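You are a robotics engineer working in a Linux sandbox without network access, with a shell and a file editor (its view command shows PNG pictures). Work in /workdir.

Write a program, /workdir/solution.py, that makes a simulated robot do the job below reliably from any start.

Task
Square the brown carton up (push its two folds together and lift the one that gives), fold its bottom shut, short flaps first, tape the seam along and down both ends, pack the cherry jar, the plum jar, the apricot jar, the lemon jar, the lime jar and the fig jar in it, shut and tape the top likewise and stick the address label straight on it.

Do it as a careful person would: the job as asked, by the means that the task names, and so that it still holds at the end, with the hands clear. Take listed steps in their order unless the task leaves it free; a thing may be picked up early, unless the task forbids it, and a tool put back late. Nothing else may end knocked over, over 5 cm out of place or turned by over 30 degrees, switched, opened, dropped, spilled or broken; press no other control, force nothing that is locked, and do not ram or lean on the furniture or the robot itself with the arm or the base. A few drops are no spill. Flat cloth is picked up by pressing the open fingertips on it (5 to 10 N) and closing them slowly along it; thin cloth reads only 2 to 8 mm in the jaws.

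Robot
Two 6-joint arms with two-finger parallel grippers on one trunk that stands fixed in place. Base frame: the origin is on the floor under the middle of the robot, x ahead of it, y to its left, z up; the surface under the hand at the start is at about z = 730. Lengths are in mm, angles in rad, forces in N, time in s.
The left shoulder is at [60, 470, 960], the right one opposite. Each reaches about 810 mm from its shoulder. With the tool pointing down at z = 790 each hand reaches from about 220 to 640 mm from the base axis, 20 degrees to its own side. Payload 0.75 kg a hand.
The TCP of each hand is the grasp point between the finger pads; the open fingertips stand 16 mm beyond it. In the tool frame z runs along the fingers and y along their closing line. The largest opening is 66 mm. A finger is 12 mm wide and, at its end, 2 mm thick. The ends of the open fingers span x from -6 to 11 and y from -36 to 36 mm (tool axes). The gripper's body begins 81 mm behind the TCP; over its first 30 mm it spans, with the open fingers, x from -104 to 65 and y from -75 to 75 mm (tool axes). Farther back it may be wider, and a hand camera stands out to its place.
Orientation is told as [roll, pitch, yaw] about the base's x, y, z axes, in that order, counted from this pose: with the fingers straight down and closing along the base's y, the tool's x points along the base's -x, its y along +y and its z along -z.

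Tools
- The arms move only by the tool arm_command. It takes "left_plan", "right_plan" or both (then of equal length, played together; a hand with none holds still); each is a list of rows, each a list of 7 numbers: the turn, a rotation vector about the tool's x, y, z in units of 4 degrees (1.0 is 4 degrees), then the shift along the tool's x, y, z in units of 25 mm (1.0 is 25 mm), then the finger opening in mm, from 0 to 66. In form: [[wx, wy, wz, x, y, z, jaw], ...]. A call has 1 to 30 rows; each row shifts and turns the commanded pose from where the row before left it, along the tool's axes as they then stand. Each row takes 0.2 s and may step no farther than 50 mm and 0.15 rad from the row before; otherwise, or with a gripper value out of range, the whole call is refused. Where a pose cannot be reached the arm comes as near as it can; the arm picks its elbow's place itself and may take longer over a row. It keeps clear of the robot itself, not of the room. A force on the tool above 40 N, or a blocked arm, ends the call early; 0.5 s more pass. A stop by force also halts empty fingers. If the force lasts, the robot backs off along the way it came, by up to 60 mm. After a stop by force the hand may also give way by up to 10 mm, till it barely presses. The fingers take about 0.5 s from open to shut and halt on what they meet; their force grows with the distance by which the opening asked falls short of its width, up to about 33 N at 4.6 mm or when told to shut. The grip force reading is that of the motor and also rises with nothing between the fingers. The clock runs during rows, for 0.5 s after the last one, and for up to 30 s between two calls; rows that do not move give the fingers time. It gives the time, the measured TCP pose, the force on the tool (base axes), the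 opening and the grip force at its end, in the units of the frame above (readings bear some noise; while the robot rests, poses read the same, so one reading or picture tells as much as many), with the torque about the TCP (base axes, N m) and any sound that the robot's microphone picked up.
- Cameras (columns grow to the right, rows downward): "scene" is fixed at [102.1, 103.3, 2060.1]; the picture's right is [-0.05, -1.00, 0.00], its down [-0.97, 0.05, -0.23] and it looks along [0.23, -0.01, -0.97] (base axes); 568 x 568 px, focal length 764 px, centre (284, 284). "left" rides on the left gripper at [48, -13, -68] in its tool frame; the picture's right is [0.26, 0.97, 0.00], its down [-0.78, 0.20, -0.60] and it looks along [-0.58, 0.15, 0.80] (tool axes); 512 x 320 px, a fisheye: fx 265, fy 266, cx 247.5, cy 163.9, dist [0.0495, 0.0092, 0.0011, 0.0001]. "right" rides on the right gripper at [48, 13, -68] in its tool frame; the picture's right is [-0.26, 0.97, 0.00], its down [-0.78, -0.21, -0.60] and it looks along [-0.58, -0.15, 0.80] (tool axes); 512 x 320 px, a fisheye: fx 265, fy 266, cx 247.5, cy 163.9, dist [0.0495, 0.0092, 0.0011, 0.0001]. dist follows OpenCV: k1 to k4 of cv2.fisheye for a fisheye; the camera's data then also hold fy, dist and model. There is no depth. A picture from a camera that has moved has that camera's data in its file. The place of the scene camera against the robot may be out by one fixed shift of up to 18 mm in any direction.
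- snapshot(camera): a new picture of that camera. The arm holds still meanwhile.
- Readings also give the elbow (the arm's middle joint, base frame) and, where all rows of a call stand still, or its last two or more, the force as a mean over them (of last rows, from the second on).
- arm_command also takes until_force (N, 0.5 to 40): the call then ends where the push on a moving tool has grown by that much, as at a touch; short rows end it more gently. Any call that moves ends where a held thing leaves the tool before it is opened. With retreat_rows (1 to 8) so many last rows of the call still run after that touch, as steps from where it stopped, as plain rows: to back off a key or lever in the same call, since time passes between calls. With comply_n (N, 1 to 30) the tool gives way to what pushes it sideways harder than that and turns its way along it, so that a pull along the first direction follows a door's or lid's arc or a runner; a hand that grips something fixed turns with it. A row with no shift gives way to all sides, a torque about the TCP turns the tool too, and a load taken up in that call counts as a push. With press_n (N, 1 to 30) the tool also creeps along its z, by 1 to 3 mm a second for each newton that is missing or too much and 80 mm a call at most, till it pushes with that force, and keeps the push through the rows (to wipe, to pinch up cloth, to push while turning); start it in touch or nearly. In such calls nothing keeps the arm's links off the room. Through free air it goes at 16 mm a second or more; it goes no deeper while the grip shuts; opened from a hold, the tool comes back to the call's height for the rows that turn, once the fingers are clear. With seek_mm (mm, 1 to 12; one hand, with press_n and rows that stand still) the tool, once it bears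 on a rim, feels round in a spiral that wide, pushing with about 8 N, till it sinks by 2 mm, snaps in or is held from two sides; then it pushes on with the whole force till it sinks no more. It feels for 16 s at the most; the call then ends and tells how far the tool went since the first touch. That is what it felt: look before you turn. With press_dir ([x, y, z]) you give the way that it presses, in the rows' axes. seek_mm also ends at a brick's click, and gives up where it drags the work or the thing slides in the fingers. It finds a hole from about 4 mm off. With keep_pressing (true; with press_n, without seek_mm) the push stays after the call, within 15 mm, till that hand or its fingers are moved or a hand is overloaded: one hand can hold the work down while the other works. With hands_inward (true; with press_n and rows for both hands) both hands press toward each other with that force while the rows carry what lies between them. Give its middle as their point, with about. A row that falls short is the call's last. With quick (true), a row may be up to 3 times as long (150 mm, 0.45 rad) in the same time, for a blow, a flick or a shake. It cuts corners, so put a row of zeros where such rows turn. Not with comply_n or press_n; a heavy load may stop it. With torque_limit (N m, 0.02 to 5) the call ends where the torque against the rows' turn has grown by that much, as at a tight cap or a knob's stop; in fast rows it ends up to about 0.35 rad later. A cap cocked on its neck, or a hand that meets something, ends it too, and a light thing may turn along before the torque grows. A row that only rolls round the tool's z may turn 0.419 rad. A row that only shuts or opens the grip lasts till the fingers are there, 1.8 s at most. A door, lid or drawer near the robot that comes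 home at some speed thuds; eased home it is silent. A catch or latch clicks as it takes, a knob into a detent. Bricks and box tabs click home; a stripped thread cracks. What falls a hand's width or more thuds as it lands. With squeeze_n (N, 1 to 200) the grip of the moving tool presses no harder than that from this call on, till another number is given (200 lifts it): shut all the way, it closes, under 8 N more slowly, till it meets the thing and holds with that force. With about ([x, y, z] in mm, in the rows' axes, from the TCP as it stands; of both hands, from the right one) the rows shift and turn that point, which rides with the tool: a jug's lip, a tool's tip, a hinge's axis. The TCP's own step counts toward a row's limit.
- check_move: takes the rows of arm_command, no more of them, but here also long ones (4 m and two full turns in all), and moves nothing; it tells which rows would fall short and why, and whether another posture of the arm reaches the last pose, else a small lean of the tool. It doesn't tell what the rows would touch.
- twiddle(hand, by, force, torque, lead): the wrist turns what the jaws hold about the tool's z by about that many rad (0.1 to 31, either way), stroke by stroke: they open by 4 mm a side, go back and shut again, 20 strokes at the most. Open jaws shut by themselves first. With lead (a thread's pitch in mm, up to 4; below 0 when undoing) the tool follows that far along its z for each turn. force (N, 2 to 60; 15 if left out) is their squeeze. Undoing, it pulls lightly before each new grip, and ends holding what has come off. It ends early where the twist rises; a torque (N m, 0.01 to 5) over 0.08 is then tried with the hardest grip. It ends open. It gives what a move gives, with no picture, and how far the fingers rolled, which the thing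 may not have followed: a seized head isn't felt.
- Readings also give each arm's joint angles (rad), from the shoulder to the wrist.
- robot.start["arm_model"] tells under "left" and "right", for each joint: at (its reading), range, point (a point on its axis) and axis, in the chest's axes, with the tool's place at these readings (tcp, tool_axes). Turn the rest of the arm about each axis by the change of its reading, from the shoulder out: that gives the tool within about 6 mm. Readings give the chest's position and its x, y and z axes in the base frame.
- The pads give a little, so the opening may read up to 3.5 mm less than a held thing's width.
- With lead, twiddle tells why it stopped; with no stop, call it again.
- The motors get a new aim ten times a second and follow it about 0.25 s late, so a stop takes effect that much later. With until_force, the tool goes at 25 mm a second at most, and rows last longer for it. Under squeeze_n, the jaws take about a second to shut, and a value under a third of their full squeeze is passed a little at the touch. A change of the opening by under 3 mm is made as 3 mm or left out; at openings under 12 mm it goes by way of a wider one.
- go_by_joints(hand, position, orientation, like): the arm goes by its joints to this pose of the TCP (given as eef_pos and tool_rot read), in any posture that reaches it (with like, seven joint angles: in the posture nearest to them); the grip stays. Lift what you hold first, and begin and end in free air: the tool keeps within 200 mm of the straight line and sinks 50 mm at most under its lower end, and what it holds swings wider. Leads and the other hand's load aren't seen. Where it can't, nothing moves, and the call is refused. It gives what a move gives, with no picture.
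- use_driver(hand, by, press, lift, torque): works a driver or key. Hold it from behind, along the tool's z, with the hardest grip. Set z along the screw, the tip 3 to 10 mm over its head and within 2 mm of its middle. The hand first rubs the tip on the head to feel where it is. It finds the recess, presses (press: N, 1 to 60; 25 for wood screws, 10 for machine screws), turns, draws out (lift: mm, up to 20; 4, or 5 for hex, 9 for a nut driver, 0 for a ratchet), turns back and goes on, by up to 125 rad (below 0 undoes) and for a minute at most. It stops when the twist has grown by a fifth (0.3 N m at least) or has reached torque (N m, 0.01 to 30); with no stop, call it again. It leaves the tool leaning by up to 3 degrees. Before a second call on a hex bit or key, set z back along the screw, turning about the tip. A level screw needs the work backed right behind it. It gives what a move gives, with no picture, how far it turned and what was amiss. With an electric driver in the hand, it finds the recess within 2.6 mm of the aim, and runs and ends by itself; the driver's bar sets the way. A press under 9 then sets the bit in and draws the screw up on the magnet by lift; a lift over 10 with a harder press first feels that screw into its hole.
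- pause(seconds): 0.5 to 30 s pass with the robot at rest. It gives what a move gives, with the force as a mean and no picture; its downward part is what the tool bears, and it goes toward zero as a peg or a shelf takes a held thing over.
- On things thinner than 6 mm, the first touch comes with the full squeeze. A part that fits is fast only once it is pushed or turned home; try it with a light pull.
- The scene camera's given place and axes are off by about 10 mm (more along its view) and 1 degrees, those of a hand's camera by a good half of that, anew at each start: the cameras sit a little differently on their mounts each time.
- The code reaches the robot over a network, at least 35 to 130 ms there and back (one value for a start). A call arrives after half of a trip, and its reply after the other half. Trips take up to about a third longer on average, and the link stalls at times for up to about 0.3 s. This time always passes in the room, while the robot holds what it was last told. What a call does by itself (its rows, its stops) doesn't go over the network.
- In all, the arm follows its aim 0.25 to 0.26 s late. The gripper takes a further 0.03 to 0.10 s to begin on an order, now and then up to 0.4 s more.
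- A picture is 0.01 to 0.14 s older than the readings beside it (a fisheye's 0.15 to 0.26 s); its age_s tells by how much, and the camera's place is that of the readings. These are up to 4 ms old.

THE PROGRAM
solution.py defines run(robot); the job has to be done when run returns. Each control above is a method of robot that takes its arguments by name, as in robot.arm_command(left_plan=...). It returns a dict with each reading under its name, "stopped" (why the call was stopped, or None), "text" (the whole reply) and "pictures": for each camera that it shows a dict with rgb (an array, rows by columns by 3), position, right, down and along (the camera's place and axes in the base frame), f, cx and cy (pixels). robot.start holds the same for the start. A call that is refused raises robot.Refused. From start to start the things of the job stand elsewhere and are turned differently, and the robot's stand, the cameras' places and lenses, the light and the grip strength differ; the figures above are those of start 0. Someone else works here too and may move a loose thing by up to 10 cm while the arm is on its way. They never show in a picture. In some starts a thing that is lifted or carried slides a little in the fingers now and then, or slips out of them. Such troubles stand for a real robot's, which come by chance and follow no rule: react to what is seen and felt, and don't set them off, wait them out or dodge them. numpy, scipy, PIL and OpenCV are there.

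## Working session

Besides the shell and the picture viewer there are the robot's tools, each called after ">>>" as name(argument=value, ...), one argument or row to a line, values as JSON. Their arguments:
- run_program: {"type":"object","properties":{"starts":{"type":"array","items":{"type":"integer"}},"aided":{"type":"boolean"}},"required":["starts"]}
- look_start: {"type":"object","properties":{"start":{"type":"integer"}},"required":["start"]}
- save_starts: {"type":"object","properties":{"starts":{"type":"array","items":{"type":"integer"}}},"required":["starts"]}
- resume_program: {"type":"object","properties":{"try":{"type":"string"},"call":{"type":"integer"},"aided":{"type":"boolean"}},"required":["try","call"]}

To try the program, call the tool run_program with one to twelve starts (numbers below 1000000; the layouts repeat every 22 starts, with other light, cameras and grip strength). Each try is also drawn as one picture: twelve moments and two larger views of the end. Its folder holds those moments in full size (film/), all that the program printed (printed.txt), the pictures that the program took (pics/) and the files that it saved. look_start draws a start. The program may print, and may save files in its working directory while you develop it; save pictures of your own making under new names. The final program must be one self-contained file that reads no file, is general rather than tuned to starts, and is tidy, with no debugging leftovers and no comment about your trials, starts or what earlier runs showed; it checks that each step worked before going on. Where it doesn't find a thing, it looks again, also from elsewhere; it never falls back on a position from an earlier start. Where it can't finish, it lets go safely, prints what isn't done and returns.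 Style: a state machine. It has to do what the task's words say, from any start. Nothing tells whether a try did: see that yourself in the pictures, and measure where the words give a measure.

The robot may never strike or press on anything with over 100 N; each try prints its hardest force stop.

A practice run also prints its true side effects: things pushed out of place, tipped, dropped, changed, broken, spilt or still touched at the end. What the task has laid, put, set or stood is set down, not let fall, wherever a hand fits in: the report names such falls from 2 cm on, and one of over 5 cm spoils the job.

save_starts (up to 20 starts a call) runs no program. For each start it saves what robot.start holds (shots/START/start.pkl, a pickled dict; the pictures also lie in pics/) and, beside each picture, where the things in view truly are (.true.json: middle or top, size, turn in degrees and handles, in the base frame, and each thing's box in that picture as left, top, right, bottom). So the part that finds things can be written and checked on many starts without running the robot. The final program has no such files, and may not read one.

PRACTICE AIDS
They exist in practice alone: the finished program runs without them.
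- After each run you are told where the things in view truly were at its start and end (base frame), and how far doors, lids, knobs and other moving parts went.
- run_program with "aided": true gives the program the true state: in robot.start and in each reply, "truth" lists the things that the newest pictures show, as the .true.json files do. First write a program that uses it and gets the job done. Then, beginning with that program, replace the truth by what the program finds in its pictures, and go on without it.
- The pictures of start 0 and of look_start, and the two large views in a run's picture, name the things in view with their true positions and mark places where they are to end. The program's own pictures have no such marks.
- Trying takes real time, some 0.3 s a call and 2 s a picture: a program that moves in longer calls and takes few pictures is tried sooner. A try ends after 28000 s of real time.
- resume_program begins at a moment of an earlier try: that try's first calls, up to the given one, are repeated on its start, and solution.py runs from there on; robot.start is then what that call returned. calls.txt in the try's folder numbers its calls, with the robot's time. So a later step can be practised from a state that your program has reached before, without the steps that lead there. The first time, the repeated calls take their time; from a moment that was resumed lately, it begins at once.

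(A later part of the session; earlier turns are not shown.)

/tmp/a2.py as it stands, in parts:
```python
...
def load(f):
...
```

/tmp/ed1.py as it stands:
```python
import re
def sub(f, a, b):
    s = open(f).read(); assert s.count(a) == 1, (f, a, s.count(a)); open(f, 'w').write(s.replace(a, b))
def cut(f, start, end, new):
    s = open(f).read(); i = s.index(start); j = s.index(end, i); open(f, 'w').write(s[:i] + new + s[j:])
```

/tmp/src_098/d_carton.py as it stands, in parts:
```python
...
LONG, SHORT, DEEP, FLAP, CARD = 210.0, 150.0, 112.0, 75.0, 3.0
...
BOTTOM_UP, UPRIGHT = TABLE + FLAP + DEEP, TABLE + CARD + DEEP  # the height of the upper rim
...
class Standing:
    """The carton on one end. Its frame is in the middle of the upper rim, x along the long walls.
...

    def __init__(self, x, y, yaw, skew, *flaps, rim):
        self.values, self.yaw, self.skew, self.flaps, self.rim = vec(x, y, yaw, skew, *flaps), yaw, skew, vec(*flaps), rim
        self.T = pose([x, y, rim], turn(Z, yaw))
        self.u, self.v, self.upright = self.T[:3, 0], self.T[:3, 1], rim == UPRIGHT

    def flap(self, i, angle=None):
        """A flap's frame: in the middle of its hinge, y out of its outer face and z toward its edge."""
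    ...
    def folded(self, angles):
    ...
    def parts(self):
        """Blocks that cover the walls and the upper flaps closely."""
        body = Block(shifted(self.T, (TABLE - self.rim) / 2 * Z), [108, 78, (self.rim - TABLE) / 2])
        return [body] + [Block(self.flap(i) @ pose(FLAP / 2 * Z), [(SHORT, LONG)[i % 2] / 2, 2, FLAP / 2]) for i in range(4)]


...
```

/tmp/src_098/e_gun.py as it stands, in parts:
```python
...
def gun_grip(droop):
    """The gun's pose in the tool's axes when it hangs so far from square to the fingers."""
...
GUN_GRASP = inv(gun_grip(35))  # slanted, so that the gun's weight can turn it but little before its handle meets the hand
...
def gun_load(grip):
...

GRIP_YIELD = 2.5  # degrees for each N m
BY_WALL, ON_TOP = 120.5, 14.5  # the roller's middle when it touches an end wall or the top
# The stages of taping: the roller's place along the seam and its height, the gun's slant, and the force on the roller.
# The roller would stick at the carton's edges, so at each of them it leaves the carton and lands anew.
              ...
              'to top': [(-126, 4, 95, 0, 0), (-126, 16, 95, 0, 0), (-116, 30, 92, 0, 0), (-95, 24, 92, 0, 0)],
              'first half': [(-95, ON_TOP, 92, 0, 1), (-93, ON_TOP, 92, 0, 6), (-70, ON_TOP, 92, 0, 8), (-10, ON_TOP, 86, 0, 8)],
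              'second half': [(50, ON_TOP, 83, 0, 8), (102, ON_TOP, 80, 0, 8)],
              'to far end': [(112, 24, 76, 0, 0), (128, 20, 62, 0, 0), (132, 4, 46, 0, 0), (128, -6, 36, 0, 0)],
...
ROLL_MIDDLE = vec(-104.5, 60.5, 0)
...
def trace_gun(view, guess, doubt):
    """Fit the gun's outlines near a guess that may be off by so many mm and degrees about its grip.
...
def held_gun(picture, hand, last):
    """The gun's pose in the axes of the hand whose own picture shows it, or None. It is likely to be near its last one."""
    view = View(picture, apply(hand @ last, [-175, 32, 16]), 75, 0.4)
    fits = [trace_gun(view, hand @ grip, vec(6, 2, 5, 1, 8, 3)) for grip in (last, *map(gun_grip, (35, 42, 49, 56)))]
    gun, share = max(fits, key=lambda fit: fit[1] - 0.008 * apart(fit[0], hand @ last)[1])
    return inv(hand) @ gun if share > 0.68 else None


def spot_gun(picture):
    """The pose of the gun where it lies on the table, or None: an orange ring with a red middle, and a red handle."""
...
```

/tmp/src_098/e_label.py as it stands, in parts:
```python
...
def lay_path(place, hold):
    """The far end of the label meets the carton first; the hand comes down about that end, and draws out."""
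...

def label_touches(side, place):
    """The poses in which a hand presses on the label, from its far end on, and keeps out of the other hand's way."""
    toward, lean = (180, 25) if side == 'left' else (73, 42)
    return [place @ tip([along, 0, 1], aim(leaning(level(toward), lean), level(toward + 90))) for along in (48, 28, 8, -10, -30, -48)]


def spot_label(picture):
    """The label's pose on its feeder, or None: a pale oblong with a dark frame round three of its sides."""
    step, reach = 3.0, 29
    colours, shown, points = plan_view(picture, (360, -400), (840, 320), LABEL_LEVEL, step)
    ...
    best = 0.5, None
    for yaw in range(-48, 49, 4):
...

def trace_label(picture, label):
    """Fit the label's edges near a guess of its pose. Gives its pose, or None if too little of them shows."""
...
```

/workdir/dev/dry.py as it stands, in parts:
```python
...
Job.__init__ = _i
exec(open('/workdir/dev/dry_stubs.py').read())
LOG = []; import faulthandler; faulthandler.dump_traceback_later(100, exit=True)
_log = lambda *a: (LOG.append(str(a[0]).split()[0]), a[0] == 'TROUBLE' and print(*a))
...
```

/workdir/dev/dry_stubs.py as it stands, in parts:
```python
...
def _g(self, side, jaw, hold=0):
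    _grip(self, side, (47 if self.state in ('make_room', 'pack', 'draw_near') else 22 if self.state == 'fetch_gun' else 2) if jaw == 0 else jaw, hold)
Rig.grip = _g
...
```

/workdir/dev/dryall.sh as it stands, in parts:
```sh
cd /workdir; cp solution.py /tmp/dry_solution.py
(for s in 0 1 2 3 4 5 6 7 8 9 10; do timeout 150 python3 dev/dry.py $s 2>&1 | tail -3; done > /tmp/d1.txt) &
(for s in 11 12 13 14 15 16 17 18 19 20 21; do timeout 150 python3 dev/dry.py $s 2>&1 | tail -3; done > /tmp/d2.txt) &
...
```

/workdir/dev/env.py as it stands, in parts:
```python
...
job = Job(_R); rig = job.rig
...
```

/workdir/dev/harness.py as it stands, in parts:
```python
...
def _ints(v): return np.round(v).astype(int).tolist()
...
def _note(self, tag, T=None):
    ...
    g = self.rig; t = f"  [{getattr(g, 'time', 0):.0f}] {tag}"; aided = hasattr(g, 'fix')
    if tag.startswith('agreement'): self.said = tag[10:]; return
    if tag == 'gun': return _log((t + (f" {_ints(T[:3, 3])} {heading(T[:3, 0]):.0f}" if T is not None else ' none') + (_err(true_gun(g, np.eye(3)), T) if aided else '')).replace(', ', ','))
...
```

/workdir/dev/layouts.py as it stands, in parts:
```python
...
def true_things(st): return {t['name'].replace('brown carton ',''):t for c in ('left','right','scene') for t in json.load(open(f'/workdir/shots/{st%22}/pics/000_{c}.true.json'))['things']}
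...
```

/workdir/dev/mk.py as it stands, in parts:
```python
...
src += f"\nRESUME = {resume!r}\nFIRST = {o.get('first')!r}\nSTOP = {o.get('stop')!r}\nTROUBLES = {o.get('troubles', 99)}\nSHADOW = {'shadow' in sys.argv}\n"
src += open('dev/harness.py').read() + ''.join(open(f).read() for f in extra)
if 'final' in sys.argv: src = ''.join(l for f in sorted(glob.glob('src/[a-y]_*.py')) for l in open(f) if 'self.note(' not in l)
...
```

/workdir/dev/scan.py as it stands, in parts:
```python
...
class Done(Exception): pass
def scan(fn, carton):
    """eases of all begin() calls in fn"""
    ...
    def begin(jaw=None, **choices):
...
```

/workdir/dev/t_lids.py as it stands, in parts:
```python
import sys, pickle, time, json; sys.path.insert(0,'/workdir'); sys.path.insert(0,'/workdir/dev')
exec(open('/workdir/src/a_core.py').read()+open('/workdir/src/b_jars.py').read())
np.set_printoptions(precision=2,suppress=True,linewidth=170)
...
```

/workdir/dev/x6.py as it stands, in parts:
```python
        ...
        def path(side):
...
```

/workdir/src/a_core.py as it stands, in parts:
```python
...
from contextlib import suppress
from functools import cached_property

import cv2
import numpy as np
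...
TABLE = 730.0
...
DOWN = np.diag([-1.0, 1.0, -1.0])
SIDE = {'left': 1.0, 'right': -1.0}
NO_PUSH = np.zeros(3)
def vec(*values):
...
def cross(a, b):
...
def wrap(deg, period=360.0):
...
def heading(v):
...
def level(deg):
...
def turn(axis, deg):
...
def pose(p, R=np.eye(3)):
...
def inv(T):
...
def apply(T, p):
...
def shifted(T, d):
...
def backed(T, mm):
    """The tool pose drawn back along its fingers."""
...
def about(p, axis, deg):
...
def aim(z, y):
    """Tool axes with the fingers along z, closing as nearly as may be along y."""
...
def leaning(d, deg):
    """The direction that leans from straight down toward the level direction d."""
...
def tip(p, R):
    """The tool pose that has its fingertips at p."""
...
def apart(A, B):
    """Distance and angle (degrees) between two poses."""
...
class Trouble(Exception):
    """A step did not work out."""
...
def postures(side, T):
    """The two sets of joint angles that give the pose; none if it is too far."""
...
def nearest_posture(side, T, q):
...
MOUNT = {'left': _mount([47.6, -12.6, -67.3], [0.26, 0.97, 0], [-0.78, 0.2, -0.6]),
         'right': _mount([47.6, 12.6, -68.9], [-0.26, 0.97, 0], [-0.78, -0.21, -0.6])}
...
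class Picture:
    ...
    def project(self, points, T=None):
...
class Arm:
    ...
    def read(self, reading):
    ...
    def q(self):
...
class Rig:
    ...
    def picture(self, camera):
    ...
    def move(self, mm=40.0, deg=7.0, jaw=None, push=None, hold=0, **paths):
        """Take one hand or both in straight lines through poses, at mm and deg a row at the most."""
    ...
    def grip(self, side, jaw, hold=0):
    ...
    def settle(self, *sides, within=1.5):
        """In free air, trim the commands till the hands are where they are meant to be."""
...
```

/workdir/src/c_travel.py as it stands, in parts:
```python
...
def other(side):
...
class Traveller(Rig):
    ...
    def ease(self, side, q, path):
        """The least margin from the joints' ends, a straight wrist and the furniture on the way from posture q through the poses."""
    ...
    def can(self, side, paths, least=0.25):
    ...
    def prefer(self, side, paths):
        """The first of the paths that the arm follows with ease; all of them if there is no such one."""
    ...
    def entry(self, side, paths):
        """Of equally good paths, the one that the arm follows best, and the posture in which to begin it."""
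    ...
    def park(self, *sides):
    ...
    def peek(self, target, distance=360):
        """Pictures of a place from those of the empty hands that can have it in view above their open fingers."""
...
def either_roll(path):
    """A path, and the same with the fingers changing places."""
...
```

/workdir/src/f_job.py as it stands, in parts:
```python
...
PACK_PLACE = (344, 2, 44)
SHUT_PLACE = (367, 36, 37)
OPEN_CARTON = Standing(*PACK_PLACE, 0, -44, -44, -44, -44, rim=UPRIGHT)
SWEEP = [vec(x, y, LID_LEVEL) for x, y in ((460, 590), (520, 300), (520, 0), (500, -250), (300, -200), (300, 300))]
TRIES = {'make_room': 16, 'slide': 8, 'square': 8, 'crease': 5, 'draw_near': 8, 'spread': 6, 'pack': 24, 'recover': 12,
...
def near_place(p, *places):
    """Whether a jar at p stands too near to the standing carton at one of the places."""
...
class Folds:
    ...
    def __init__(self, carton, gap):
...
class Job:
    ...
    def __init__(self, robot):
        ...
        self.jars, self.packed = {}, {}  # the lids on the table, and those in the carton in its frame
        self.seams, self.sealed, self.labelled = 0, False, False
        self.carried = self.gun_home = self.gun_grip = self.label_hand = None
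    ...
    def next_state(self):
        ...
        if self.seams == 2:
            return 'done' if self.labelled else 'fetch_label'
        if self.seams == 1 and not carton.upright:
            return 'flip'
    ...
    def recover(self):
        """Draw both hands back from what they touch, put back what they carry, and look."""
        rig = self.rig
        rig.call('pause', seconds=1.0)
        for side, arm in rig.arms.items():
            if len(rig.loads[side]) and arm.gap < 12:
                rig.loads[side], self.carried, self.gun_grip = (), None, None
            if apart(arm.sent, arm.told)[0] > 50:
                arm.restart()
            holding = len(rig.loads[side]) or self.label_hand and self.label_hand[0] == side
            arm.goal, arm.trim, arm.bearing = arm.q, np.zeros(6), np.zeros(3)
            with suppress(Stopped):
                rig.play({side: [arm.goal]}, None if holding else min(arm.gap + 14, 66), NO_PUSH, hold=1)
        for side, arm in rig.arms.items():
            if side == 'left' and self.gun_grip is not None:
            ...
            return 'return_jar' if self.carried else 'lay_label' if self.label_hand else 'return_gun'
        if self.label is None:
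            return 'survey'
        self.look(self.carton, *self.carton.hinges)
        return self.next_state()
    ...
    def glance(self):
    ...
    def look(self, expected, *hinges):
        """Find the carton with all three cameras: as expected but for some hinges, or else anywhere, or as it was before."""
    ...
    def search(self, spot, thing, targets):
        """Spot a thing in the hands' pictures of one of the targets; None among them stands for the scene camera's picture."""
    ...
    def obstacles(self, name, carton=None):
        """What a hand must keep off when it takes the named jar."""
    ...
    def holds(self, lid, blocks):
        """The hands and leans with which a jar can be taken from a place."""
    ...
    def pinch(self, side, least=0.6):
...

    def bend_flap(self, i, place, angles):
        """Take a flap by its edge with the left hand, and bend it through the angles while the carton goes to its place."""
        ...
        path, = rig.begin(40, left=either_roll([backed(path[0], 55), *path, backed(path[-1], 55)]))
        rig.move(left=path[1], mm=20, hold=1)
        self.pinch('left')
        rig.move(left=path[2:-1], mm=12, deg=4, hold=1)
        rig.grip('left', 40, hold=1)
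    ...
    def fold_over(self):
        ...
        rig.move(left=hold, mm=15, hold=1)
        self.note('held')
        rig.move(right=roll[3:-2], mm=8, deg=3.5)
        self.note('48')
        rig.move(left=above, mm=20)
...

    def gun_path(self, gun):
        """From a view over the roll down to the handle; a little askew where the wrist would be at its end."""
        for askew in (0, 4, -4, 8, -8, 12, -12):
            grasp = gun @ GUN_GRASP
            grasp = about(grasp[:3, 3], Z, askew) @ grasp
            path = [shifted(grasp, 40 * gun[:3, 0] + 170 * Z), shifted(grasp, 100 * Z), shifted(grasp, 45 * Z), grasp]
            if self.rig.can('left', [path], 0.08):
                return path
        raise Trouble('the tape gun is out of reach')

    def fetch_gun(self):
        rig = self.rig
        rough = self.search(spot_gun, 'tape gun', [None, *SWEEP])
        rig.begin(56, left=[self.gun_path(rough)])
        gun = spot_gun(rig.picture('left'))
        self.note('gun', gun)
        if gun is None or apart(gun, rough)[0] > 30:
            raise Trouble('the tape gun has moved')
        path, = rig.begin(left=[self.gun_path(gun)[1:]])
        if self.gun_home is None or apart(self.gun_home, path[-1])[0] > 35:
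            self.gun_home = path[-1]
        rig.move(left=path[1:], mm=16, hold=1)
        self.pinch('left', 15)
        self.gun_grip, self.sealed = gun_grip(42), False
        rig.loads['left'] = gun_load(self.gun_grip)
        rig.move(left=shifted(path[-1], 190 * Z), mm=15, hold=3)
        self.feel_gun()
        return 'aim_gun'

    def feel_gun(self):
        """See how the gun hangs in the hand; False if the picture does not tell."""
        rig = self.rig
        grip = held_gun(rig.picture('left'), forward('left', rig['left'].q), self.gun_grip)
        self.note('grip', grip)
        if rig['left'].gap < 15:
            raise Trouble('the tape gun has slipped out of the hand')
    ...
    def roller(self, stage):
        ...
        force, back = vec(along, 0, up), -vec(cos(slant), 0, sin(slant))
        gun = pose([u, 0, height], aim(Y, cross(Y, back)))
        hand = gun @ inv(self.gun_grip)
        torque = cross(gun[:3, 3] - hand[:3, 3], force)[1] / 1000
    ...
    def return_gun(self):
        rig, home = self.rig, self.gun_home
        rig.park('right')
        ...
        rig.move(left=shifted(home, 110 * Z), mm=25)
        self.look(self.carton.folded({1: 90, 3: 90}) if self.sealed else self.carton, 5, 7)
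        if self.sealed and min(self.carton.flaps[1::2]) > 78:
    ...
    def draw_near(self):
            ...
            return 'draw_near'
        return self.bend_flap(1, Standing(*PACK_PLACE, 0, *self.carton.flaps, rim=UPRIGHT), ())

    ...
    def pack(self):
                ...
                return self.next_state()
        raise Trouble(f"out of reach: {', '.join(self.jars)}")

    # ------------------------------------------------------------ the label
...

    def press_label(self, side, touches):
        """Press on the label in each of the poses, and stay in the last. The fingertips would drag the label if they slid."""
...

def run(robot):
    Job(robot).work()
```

```bash
cd /workdir; cat > /tmp/g1.py <<'EOF'
exec(open('/workdir/dev/scan.py').read())
import json
for st in range(22):
    t=[x for x in json.load(open(glob.glob(f'/workdir/shots/{st}/pics/*scene.true.json')[0])).get('things',[]) if 'gun' in x['name']] if 0 else None
for x,y,yaw in ((546,446,-4),(560,461,6),(576,438,5),(598,473,5),(626,468,7),(650,465,5),(688,463,8),(704,462,8)):
    gun=pose([x,y,757],turn(Z,yaw)); o=[]
    for slant in (20,28,35,45,52):
        g=gun@inv(gun_grip(slant)); qs=[postures('left',shifted(g,h*Z))[0] for h in (100,45,0)]
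        o.append(f"{slant}: q4 {' '.join(f'{q[4]:.2f}' for q in qs)} q3 {qs[0][3]:.1f} {qs[-1][3]:.1f} q5 {qs[-1][5]:.1f}")
    print(x,y,yaw,' | '.join(o[1:4]))
print(np.round(g,2))
EOF
timeout 100 python3 /tmp/g1.py; cat dev/layouts.py | head -30; python3 - <<'EOF'
import sys; sys.path.insert(0,'/workdir/dev')
from layouts import *
for st in range(22):
    t=true_things(st).get('red tape gun'); print(st, t and (t['centre'],t['yaw']), end='; ')
EOF
```

```text
546 446 -4 28: q4 0.21 0.12 0.29 q3 0.4 2.8 q5 0.1 | 35: q4 0.12 0.31 0.52 q3 1.6 2.9 q5 0.0 | 45: q4 0.35 0.65 0.87 q3 2.6 2.9 q5 -0.0
560 461 6 28: q4 0.20 0.09 0.27 q3 -0.3 -2.9 q5 -0.1 | 35: q4 0.08 0.29 0.49 q3 -1.6 -3.0 q5 -0.0 | 45: q4 0.33 0.63 0.84 q3 -2.8 -3.0 q5 0.0
576 438 5 28: q4 0.22 0.09 0.23 q3 -0.4 -2.8 q5 -0.2 | 35: q4 0.12 0.27 0.45 q3 -1.4 -2.9 q5 -0.1 | 45: q4 0.33 0.59 0.78 q3 -2.6 -2.9 q5 -0.0
598 473 5 28: q4 0.22 0.02 0.17 q3 -0.1 -3.0 q5 -0.1 | 35: q4 0.04 0.21 0.39 q3 -0.9 -3.1 q5 -0.0 | 45: q4 0.28 0.54 0.72 q3 -3.0 -3.1 q5 -0.0
626 468 7 28: q4 0.26 0.08 0.12 q3 -0.3 -2.6 q5 -0.4 | 35: q4 0.10 0.18 0.32 q3 -1.0 -2.9 q5 -0.1 | 45: q4 0.26 0.48 0.64 q3 -2.7 -3.0 q5 -0.0
650 465 5 28: q4 0.28 0.10 0.06 q3 -0.1 -2.5 q5 -0.6 | 35: q4 0.10 0.12 0.26 q3 -0.5 -3.0 q5 -0.1 | 45: q4 0.22 0.42 0.57 q3 -2.8 -3.0 q5 -0.0
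688 463 8 28: q4 0.35 0.19 0.09 q3 -0.2 -1.1 q5 -1.9 | 35: q4 0.18 0.11 0.19 q3 -0.6 -2.5 q5 -0.4 | 45: q4 0.20 0.35 0.48 q3 -2.3 -2.8 q5 -0.1
704 462 8 28: q4 0.37 0.22 0.12 q3 -0.2 -0.8 q5 -2.2 | 35: q4 0.20 0.11 0.16 q3 -0.6 -2.4 q5 -0.6 | 45: q4 0.18 0.32 0.44 q3 -2.2 -2.8 q5 -0.2
[[  0.61   0.14   0.78 522.44]
 [  0.09  -0.99   0.11 468.8 ]
 [  0.79  -0.    -0.62 754.54]
 [  0.     0.     0.     1.  ]]
import json,glob,numpy as np,math
from PIL import Image,ImageDraw
def true_things(st): return {t['name'].replace('brown carton ',''):t for c in ('left','right','scene') for t in json.load(open(f'/workdir/shots/{st%22}/pics/000_{c}.true.json'))['things']}
def flat(st):
    t=true_things(st)['inside']; yaw=t['yaw']+90; a=np.array([math.cos(math.radians(yaw)),math.sin(math.radians(yaw))]); b=np.array([-a[1],a[0]])
    return np.array(t['top'][:2])+50*a-75*b,yaw,a,b
if __name__=='__main__':
    W=Image.new('RGB',(6*300,4*230),'white'); s=0.3
    for st in range(22):
        im=Image.new('RGB',(296,226),(235,235,235)); d=ImageDraw.Draw(im); P=lambda p:((680-p[1])*s,(800-p[0])*s)
        c,yaw,a,b=flat(st); T=true_things(st)
        d.polygon([P(c+i*131*a+j*180*b) for i,j in((1,1),(1,-1),(-1,-1),(-1,1))],fill=(190,140,90))
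        for k,t in T.items():
            if 'jar' in k: x,y=P(t['centre']); d.ellipse([x-24*s,y-24*s,x+24*s,y+24*s],fill='red'); d.text((x-4,y-5),k[:2],fill='black')
            if 'label' in k: x,y=P(t['centre']); d.rectangle([x-60*s,y-75*s,x+60*s,y+45*s],outline='black')
            if 'gun' in k: x,y=P(t['centre']); d.ellipse([x-60*s,y-60*s,x+60*s,y+60*s],outline='blue')
        for x in(200,400,600): d.line([P((x,680)),P((x,-300))],fill=(150,150,255))
        for y in(-200,0,200,400): d.line([P((800,y)),P((100,y))],fill=(150,150,255) if y else 'green')
        d.text((2,2),f'{st} c{c.round().astype(int).tolist()} yaw{yaw}',fill='black')
        W.paste(im,(300*(st%6),230*(st//6)))
    W.save('v/a.png')
0 None; 1 None; 2 None; 3 None; 4 None; 5 None; 6 None; 7 None; 8 None; 9 None; 10 None; 11 None; 12 None; 13 None; 14 None; 15 None; 16 None; 17 None; 18 None; 19 None; 20 None; 21 None; 
```

```bash
cd /workdir; cat > /tmp/e5.py <<'EOF'
exec(open('/tmp/ed1.py').read())
J,G,L='src/f_job.py','src/e_gun.py','src/e_label.py'
sub(J,"SHUT_PLACE = (367, 36, 37)","SHUT_PLACE = (365, 42, 38)")
sub(J,"OPEN_CARTON = Standing(*PACK_PLACE, 0, -44, -44, -44, -44, rim=UPRIGHT)\n","OPEN_CARTON = Standing(*PACK_PLACE, 0, -44, -44, -44, -44, rim=UPRIGHT, slack=8)\n")
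D='src/d_carton.py'
sub(D,"def __init__(self, x, y, yaw, skew, *flaps, rim):","def __init__(self, x, y, yaw, skew, *flaps, rim, slack=0.0):")
sub(D,"        self.T = pose([x, y, rim], turn(Z, yaw))\n        self.u,","        self.T, self.slack = pose([x, y, rim], turn(Z, yaw)), slack\n        self.u,")
sub(D,'"""Blocks that cover the walls and the upper flaps closely."""','"""Blocks that cover the walls and the upper flaps, with so many mm of slack."""')
sub(D,"[108, 78, (self.rim - TABLE) / 2])","[108, 78, (self.rim - TABLE) / 2], self.slack)")
sub(D,"2, FLAP / 2]) for i in range(4)]","2, FLAP / 2], self.slack) for i in range(4)]")
# gun
sub(G,"""    fits = [trace_gun(view, hand @ grip, vec(6, 2, 5, 1, 8, 3)) for grip in (last, *map(gun_grip, (35, 42, 49, 56)))]
""","""    guesses = [last] + [shifted(gun_grip(droop), off * X) for droop in (35, 42, 49, 56) for off in (0, 9)]
    fits = [trace_gun(view, hand @ guess, vec(6, 2, 5, 1, 8, 3)) for guess in guesses]
""")
sub(G,"(-93, ON_TOP, 92, 0, 6), (-70, ON_TOP, 92, 0, 8), (-10, ON_TOP, 86, 0, 8)]","(-93, ON_TOP, 92, 0, 7), (-70, ON_TOP, 92, 0, 9), (-10, ON_TOP, 86, 0, 10)]")
sub(G,"[(50, ON_TOP, 83, 0, 8), (102, ON_TOP, 80, 0, 8)]","[(50, ON_TOP, 83, 0, 11), (102, ON_TOP, 80, 0, 11)]")
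sub(G,"GRIP_YIELD = 2.5  # degrees for each N m\n","GRIP_YIELD = 2.5  # degrees for each N m\nSIDE_YIELD, LOW_SAG = 4.0, 4.0  # the loaded arm leaves the roller so far to its side, and so much lower on the upright carton's walls\n")
cut(J,"    def gun_path(self, gun):","    def feel_gun(",'''    def gun_path(self, gun):
        """From a view of the roll down to the handle; tilting so that the wrist stays bent, and askew where the forearm would be at its end."""
        for askew in (0, 4, -4, 8, -8, 12, -12):
            grasp = gun @ about(GUN_GRASP[:3, 3], Z, askew) @ GUN_GRASP
            path = [shifted(grasp @ pose(0 * Z, turn(Y, tilt)), height * Z - back * gun[:3, 0])
                    for back, height, tilt in ((25, 155, 22), (0, 90, 13), (0, 45, 7), (0, 0, 0))]
            if self.rig.can('left', [path], 0.07):
                return path
        raise Trouble('the tape gun is out of reach')

    def fetch_gun(self):
        rig = self.rig
        rough = self.search(spot_gun, 'tape gun', [None, *SWEEP])
        rig.begin(56, left=[self.gun_path(rough)])
        gun = spot_gun(rig.picture('left'))
        self.note('gun', gun)
        if gun is None or apart(gun, rough)[0] > 30:
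            raise Trouble('the tape gun has moved')
        path, = rig.begin(left=[self.gun_path(gun)])
        if self.gun_home is None or apart(self.gun_home[-1], path[-1])[0] > 35:
            self.gun_home = path
        rig.move(left=path[1:-1], mm=16)
        rig.settle('left')
        rig.move(left=path[-1], mm=10, hold=1)
        self.note('at handle')
        if apart(rig['left'].at, path[-1])[0] > 14:
            raise Trouble('the hand does not get down to the handle')
        self.pinch('left', 15)
        self.gun_grip, self.sealed = gun_grip(42), False
        rig.loads['left'] = gun_load(self.gun_grip)
        rig.move(left=path[-2::-1], mm=15, hold=3)
        self.feel_gun()
        return 'aim_gun'

''')
sub(J,"        gun = pose([u, 0, height], aim(Y, cross(Y, back)))\n","        gun = pose([u, -SIDE_YIELD, height + LOW_SAG * (self.carton.upright and height < 0)], aim(Y, cross(Y, back)))\n")
cut(J,"        rig, home = self.rig, self.gun_home","        self.look(self.carton.folded({1: 90",'''        rig = self.rig
        rig.park('right')
        path, = rig.begin(left=[self.gun_home])
        rig.move(left=path[1], mm=15)
        rig.settle('left', within=2.5)
        with suppress(Stopped):
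            rig.move(left=[path[2], shifted(path[3], 2 * Z)], mm=10, hold=1)
        self.note('down')
        rig.grip('left', 56, hold=1)
        rig.loads['left'], self.gun_grip = (), None
        rig.move(left=path[-2::-1], mm=25)
''')
sub(J,"""        self.note('held')
        return 'tape'""","""        self.note('held')
        self.note([rig.picture('right'), rig.picture('scene')] and 'seen')
        return 'tape'""")
# uncover
cut(J,"    def bend_flap(self, i, place, angles):","        rig.move(left=path[1], mm=20, hold=1)\n        self.pinch('left')\n        rig.move(left=path[2:-1], mm=12",'''    def flap_paths(self, i, place, angles):
        carton = self.carton
        flaps = [carton.flap(i), *[(carton if carton.upright else place).flap(i, a) for a in (carton.flaps[i], *angles)], place.flap(i)]
        path = [flap @ pose(60 * Z, DOWN) for flap in flaps]
        return either_roll([backed(path[0], 55), *path, backed(path[-1], 55)])

    def bend_flap(self, i, place, angles=()):
        """Take a flap by its edge with the left hand, and bend it through the angles while the carton goes to its place."""
        rig = self.rig
        path, = rig.begin(40, left=self.flap_paths(i, place, angles))
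''')
sub(J,"*self.carton.flaps, rim=UPRIGHT), ())","*self.carton.flaps, rim=UPRIGHT))")
sub(J,'''        raise Trouble(f"out of reach: {', '.join(self.jars)}")
''','''        return 'uncover'

    def uncover(self):
        """Drag the open carton away from a jar that it keeps the hands from."""
        name, lid = next(iter(self.jars.items()))
        for shift in ((0, 45, 0), (45, 45, 0), (0, 85, 0), (45, 90, 0), (45, 0, 0), (0, -40, 0)):
            place = Standing(*np.add(PACK_PLACE, shift), 0, *self.carton.flaps, rim=UPRIGHT, slack=8)
            free = not any(near_place(p, place.values[:3]) for p in self.jars.values())
            if free and self.rig.can('left', self.flap_paths(1, place, ()), 0.1) and self.holds(lid, self.obstacles(name, place)):
                return self.bend_flap(1, place)
        raise Trouble(f'the {name} jar is out of reach')
''')
# label
cut(L,"def label_touches(side, place):","def spot_label(",'''def touch_paths(side, place):
    """The ways in which a hand presses on the label, spot by spot from its far end on, and keeps out of the other hand's way."""
    paths = []
    for toward, lean in {'left': ((180, 25), (205, 25), (225, 25), (230, 38)), 'right': ((73, 42), (88, 42), (73, 30))}[side]:
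        touches = [place @ tip([along, 0, 1], aim(leaning(level(toward), lean), level(toward + 90))) for along in (48, 28, 8, -10, -30, -48)]
        paths += either_roll([shifted(touches[0], 55 * Z), *touches, shifted(touches[3], 60 * Z)])
    return paths


''')
cut(J,"    def press_label(self, side, touches):","\n\ndef run(robot):",'''    def press_label(self, side, count):
        """Press on so many spots of the label, and stay on the last. The fingertips would drag the label if they slid. Gives the way off."""
        rig = self.rig
        path, = rig.begin(40, **{side: rig.prefer(side, touch_paths(side, self.label_place))})
        for touch in path[1:count + 1]:
            lift = max((touch - rig[side].aimed)[2, 3] + 12, 0)
            rig.move(**{side: [shifted(rig[side].aimed, lift * Z), shifted(touch, 12 * Z)]}, mm=15, push=NO_PUSH)
            rig.move(**{side: [touch] * 2}, mm=6, push=-8 * Z, hold=1)
            self.note('pressed')
        return {side: [shifted(path[count], 20 * Z), path[-1]]}

    def on_feeder(self, picture):
        label = spot_label(picture)
        return label is not None and apart(label, self.label)[0] < 110

    def lay_label(self):
        """One hand lays the label down. The other presses it on, and holds it there while the first one lets go of its sticky end."""
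        rig, (side, hold) = self.rig, self.label_hand
        rig.park(other(side))
        path, = rig.begin(**{side: [lay_path(self.label_place, hold)]})
        self.label_hand = None
        if self.on_feeder(rig.picture('scene')):
            raise Trouble('the label is still on its feeder')
        self.laid = True
        rig.move(**{side: path[1:-1]}, mm=8, hold=1)
        self.note('laid')
        way_off = self.press_label(other(side), 4)
        rig.grip(side, 14, hold=1)
        rig.move(**{side: path[-1]}, mm=8)
        self.note('out')
        rig.move(**{side: shifted(backed(path[-1], 30), 50 * Z)}, mm=30)
        rig.move(**way_off, mm=30, push=NO_PUSH)
        return 'smooth_label'

    def smooth_label(self):
        self.rig.park('right')
        self.rig.move(**self.press_label('left', 6), mm=30, push=NO_PUSH)
        return 'check_label'

    def check_label(self):
        place = self.label_place
        traced = [trace_label(picture, place) for picture in (*self.rig.peek(place[:3, 3], 300), self.glance())]
        self.note(f'label {[None if label is None else np.round(apart(label, place), 1).tolist() for label in traced]}')
        if any(label is not None and apart(label, place)[1] < 8 for label in traced):
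            return 'done'
        self.laid = not self.on_feeder(self.scene)
        raise Trouble('the label does not lie straight on the carton')
''')
sub(J,"self.seams, self.sealed, self.labelled = 0, False, False","self.seams, self.sealed, self.laid = 0, False, False")
sub(J,"            return 'done' if self.labelled else 'fetch_label'\n","            return 'fetch_label'\n")
sub(J,"""        if self.label is None:
            return 'survey'
""","""        if self.label is None or self.laid:
            return 'smooth_label' if self.laid else 'survey'
""")
sub('dev/harness.py',"    if tag.startswith('agreement')","    if tag == 'seen': return\n    if tag.startswith('agreement')")
EOF
python3 /tmp/e5.py; cat > /tmp/g2.py <<'EOF'
exec(open('/workdir/dev/scan.py').read())
s=pickle.load(open('/workdir/shots/0/start.pkl','rb')); P=Picture('left',s['pictures']['left'])
for off in (0,0.09,-0.09):
  rig['left'].offset[3]=off
  for x,y,yaw in ((546,446,-4),(560,461,6),(576,438,5),(598,473,5),(600,460,0),(600,480,-8),(600,440,15),(626,468,7),(650,465,5),(688,463,8),(704,462,0),(720,470,4)):
    gun=pose([x,y,757],turn(Z,yaw))
    try: path=job.gun_path(gun)
    except Trouble: print(x,y,yaw,'NO'); continue
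    q,_=rig.entry('left',[path]); qs=[nearest_posture('left',T,q) for T in path]
    C=path[0]@MOUNT['left']
    print(x,y,yaw,'askew',round(wrap(heading(path[-1][:3,2])-yaw)),'q4',np.round([q[4] for q in qs],2),'q3',np.round([q[3] for q in qs],2),f'{rig.ease("left",q,path):.2f}',_ints(P.project(apply(gun,ROLL_MIDDLE+24*Z),C)),_ints(P.project(apply(gun,[-228,32,0]),C)))
old=shifted(gun@GUN_GRASP,40*gun[:3,0]+170*Z)@MOUNT['left']; print(_ints(P.project(apply(gun,ROLL_MIDDLE+24*Z),old)),_ints(P.project(apply(gun,[-228,32,0]),old)))
print('label')
for yaw in (32,38,45):
  for y in (5,25,45):
    o=[]
    for x in (350,367,385):
        job.carton=Standing(x,y,yaw,0,90,90,90,90,rim=UPRIGHT); t=''
        for side in SIDE:
            Ps=touch_paths(side,job.label_place); c=rig.prefer(side,Ps)
            try: q,p=rig.entry(side,c); t+=f"{side[0]}{[j for j,z in enumerate(Ps) if z is p][0]}:{rig.ease(side,q,p):.2f} "
            except Trouble: t+=side[0]+'NO '
        o.append(t)
    print(yaw,y,'| '.join(o))
EOF
timeout 500 python3 /tmp/g2.py
```

```text
546 446 -4 askew 0 q4 [0.45 0.51 0.54 0.52] q3 [2.41 2.74 2.83 2.89] 0.16 [201, 100] [205, 248]
560 461 6 askew 0 q4 [0.41 0.49 0.52 0.49] q3 [-2.64 -2.87 -2.93 -2.97] 0.09 [201, 100] [205, 248]
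576 438 5 askew 0 q4 [0.45 0.48 0.49 0.45] q3 [-2.51 -2.74 -2.82 -2.87] 0.18 [201, 100] [205, 248]
598 473 5 askew 4 q4 [0.43 0.44 0.44 0.39] q3 [-2.7  -2.83 -2.88 -2.91] 0.14 [209, 100] [203, 247]
600 460 0 askew -4 q4 [0.44 0.44 0.43 0.38] q3 [2.59 2.75 2.81 2.84] 0.21 [193, 100] [207, 248]
600 480 -8 askew 0 q4 [0.59 0.49 0.45 0.38] q3 [2.04 2.23 2.33 2.38] 0.35 [201, 100] [205, 248]
600 440 15 askew 0 q4 [0.66 0.53 0.49 0.41] q3 [-1.88 -2.09 -2.2  -2.27] 0.35 [201, 100] [205, 248]
626 468 7 askew 0 q4 [0.42 0.4  0.38 0.32] q3 [-2.71 -2.82 -2.86 -2.88] 0.18 [201, 100] [205, 248]
650 465 5 askew 0 q4 [0.39 0.35 0.33 0.26] q3 [-2.89 -2.94 -2.96 -2.96] 0.10 [201, 100] [205, 248]
688 463 8 askew 0 q4 [0.39 0.31 0.27 0.19] q3 [-2.57 -2.61 -2.62 -2.54] 0.28 [201, 100] [205, 248]
704 462 0 askew 0 q4 [0.33 0.25 0.21 0.13] q3 [2.91 2.91 2.91 2.83] 0.13 [201, 100] [205, 248]
720 470 4 askew 4 q4 [0.33 0.24 0.19 0.11] q3 [-2.72 -2.68 -2.65 -2.42] 0.12 [209, 100] [203, 247]
546 446 -4 askew 0 q4 [0.45 0.51 0.54 0.52] q3 [2.41 2.74 2.83 2.89] 0.21 [201, 100] [205, 248]
560 461 6 askew 4 q4 [0.47 0.5  0.53 0.49] q3 [-2.36 -2.67 -2.77 -2.83] 0.13 [209, 100] [203, 247]
576 438 5 askew 0 q4 [0.45 0.48 0.49 0.45] q3 [-2.51 -2.74 -2.82 -2.87] 0.09 [201, 100] [205, 248]
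598 473 5 askew -4 q4 [0.4  0.43 0.44 0.39] q3 [2.99 3.03 3.05 3.06] 0.08 [193, 100] [207, 248]
600 460 0 askew 0 q4 [0.41 0.43 0.43 0.38] q3 [2.86 2.95 2.99 3.  ] 0.14 [201, 100] [205, 248]
600 480 -8 askew 0 q4 [0.59 0.49 0.45 0.38] q3 [2.04 2.23 2.33 2.38] 0.35 [201, 100] [205, 248]
600 440 15 askew 0 q4 [0.66 0.53 0.49 0.41] q3 [-1.88 -2.09 -2.2  -2.27] 0.35 [201, 100] [205, 248]
626 468 7 askew 0 q4 [0.42 0.4  0.38 0.32] q3 [-2.71 -2.82 -2.86 -2.88] 0.09 [201, 100] [205, 248]
650 465 5 askew 4 q4 [0.41 0.36 0.34 0.27] q3 [-2.63 -2.71 -2.75 -2.75] 0.21 [209, 100] [203, 247]
688 463 8 askew 0 q4 [0.39 0.31 0.27 0.19] q3 [-2.57 -2.61 -2.62 -2.54] 0.28 [201, 100] [205, 248]
704 462 0 askew 0 q4 [0.33 0.25 0.21 0.13] q3 [2.91 2.91 2.91 2.83] 0.16 [201, 100] [205, 248]
720 470 4 askew 4 q4 [0.33 0.24 0.19 0.11] q3 [-2.72 -2.68 -2.65 -2.42] 0.12 [209, 100] [203, 247]
546 446 -4 askew 0 q4 [0.45 0.51 0.54 0.52] q3 [2.41 2.74 2.83 2.89] 0.07 [201, 100] [205, 248]
560 461 6 askew 0 q4 [0.41 0.49 0.52 0.49] q3 [-2.64 -2.87 -2.93 -2.97] 0.18 [201, 100] [205, 248]
576 438 5 askew 0 q4 [0.45 0.48 0.49 0.45] q3 [-2.51 -2.74 -2.82 -2.87] 0.27 [201, 100] [205, 248]
598 473 5 askew 0 q4 [0.4  0.43 0.44 0.39] q3 [-2.99 -3.04 -3.06 -3.07] 0.08 [201, 100] [205, 248]
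600 460 0 askew -4 q4 [0.44 0.44 0.43 0.38] q3 [2.59 2.75 2.81 2.84] 0.12 [193, 100] [207, 248]
600 480 -8 askew 0 q4 [0.59 0.49 0.45 0.38] q3 [2.04 2.23 2.33 2.38] 0.35 [201, 100] [205, 248]
600 440 15 askew 0 q4 [0.66 0.53 0.49 0.41] q3 [-1.88 -2.09 -2.2  -2.27] 0.35 [201, 100] [205, 248]
626 468 7 askew 0 q4 [0.42 0.4  0.38 0.32] q3 [-2.71 -2.82 -2.86 -2.88] 0.27 [201, 100] [205, 248]
650 465 5 askew 0 q4 [0.39 0.35 0.33 0.26] q3 [-2.89 -2.94 -2.96 -2.96] 0.19 [201, 100] [205, 248]
688 463 8 askew 0 q4 [0.39 0.31 0.27 0.19] q3 [-2.57 -2.61 -2.62 -2.54] 0.28 [201, 100] [205, 248]
704 462 0 askew -4 q4 [0.36 0.27 0.23 0.15] q3 [2.64 2.63 2.62 2.46] 0.19 [193, 100] [207, 248]
720 470 4 askew 0 q4 [0.31 0.22 0.18 0.09] q3 [-3.01 -3.   -2.99 -2.9 ] 0.08 [201, 100] [205, 248]
[198, 108] [203, 245]
label
32 5 l2:0.35 r0:0.35 | l2:0.30 r0:0.35 | l4:0.35 r0:0.35 
32 25 l2:0.35 r0:0.35 | l2:0.35 r0:0.35 | l2:0.30 r0:0.35 
32 45 l0:0.30 r0:0.35 | l2:0.35 r0:0.35 | l2:0.35 r0:0.30 
38 5 l2:0.35 r0:0.35 | l2:0.35 r0:0.35 | l2:0.30 r0:0.34 
38 25 l0:0.30 r0:0.35 | l2:0.35 r0:0.34 | l2:0.35 r0:0.28 
38 45 l0:0.35 r0:0.34 | l0:0.30 r0:0.28 | l2:0.35 r0:0.21 
45 5 l0:0.28 r0:0.35 | l0:0.17 r0:0.31 | l2:0.35 r0:0.24 
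45 25 l0:0.35 r0:0.30 | l0:0.31 r0:0.24 | l0:0.19 r0:0.16 
45 45 l0:0.35 r0:0.24 | l0:0.35 r0:0.16 | l0:0.31 rNO 
```

```bash
cd /workdir; python3 - <<'EOF'
exec(open('/tmp/ed1.py').read())
J='src/f_job.py'
sub(J,"        for askew in (0, 4, -4, 8, -8, 12, -12):\n","        for least, askew in product((0.15, 0.07), (0, 3, -3, 6, -6, 9, -9)):\n")
sub(J,"            if self.rig.can('left', [path], 0.07):","            if self.rig.can('left', [path], least):")
sub('src/a_core.py',"from functools import cached_property\n","from functools import cached_property\nfrom itertools import product\n")
s=open('dev/dry_stubs.py').read().replace("('make_room', 'pack', 'draw_near')","('make_room', 'pack', 'draw_near') and 'take_jar' in [f.name for f in traceback.extract_stack()]")
open('dev/dry_stubs.py','w').write(s)
EOF
sed -i 's/dump_traceback_later(100/dump_traceback_later(190/' dev/dry.py; sed -i 's/timeout 150/timeout 200/g' dev/dryall.sh; python3 dev/mk.py troubles=0; time sh dev/dryall.sh
```

```text
The carton is packed, taped and labelled.
start 0: check_label t=1094 jar moves 10 slides 1 cpu 25 {}
The carton is packed, taped and labelled.
start 1: check_label t=1124 jar moves 11 slides 1 cpu 26 {}
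The carton is packed, taped and labelled.
start 2: check_label t=1057 jar moves 8 slides 1 cpu 23 {}
The carton is packed, taped and labelled.
start 3: check_label t=1116 jar moves 10 slides 2 cpu 29 {}
The carton is packed, taped and labelled.
start 4: check_label t=1091 jar moves 9 slides 1 cpu 27 {}
The carton is packed, taped and labelled.
start 5: check_label t=1137 jar moves 10 slides 2 cpu 28 {}
The carton is packed, taped and labelled.
start 6: check_label t=1153 jar moves 12 slides 1 cpu 30 {}
The carton is packed, taped and labelled.
start 7: check_label t=1072 jar moves 8 slides 1 cpu 26 {}
The carton is packed, taped and labelled.
start 8: check_label t=1104 jar moves 10 slides 1 cpu 28 {}
The carton is packed, taped and labelled.
start 9: check_label t=1107 jar moves 10 slides 1 cpu 28 {}
The carton is packed, taped and labelled.
start 10: check_label t=1127 jar moves 10 slides 1 cpu 27 {}
The carton is packed, taped and labelled.
start 11: check_label t=1093 jar moves 10 slides 1 cpu 25 {}
The carton is packed, taped and labelled.
start 12: check_label t=1085 jar moves 9 slides 1 cpu 24 {}
The carton is packed, taped and labelled.
start 13: check_label t=1107 jar moves 10 slides 1 cpu 24 {}
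The carton is packed, taped and labelled.
start 14: check_label t=1145 jar moves 11 slides 2 cpu 28 {}
The carton is packed, taped and labelled.
start 15: check_label t=1125 jar moves 11 slides 1 cpu 28 {}
The carton is packed, taped and labelled.
start 16: check_label t=1107 jar moves 10 slides 1 cpu 27 {}
The carton is packed, taped and labelled.
start 17: check_label t=1103 jar moves 10 slides 1 cpu 28 {}
The carton is packed, taped and labelled.
start 18: check_label t=1106 jar moves 10 slides 1 cpu 27 {}
The carton is packed, taped and labelled.
start 19: check_label t=1097 jar moves 10 slides 1 cpu 28 {}
The carton is packed, taped and labelled.
start 20: check_label t=1127 jar moves 11 slides 1 cpu 28 {}
The carton is packed, taped and labelled.
start 21: check_label t=1284 jar moves 15 slides 4 cpu 47 {}
real	5m21.636s
user	10m6.538s
sys	0m1.446s
```

```bash
cd /workdir; python3 dev/mk.py troubles=6
```

```text
(no output)
```

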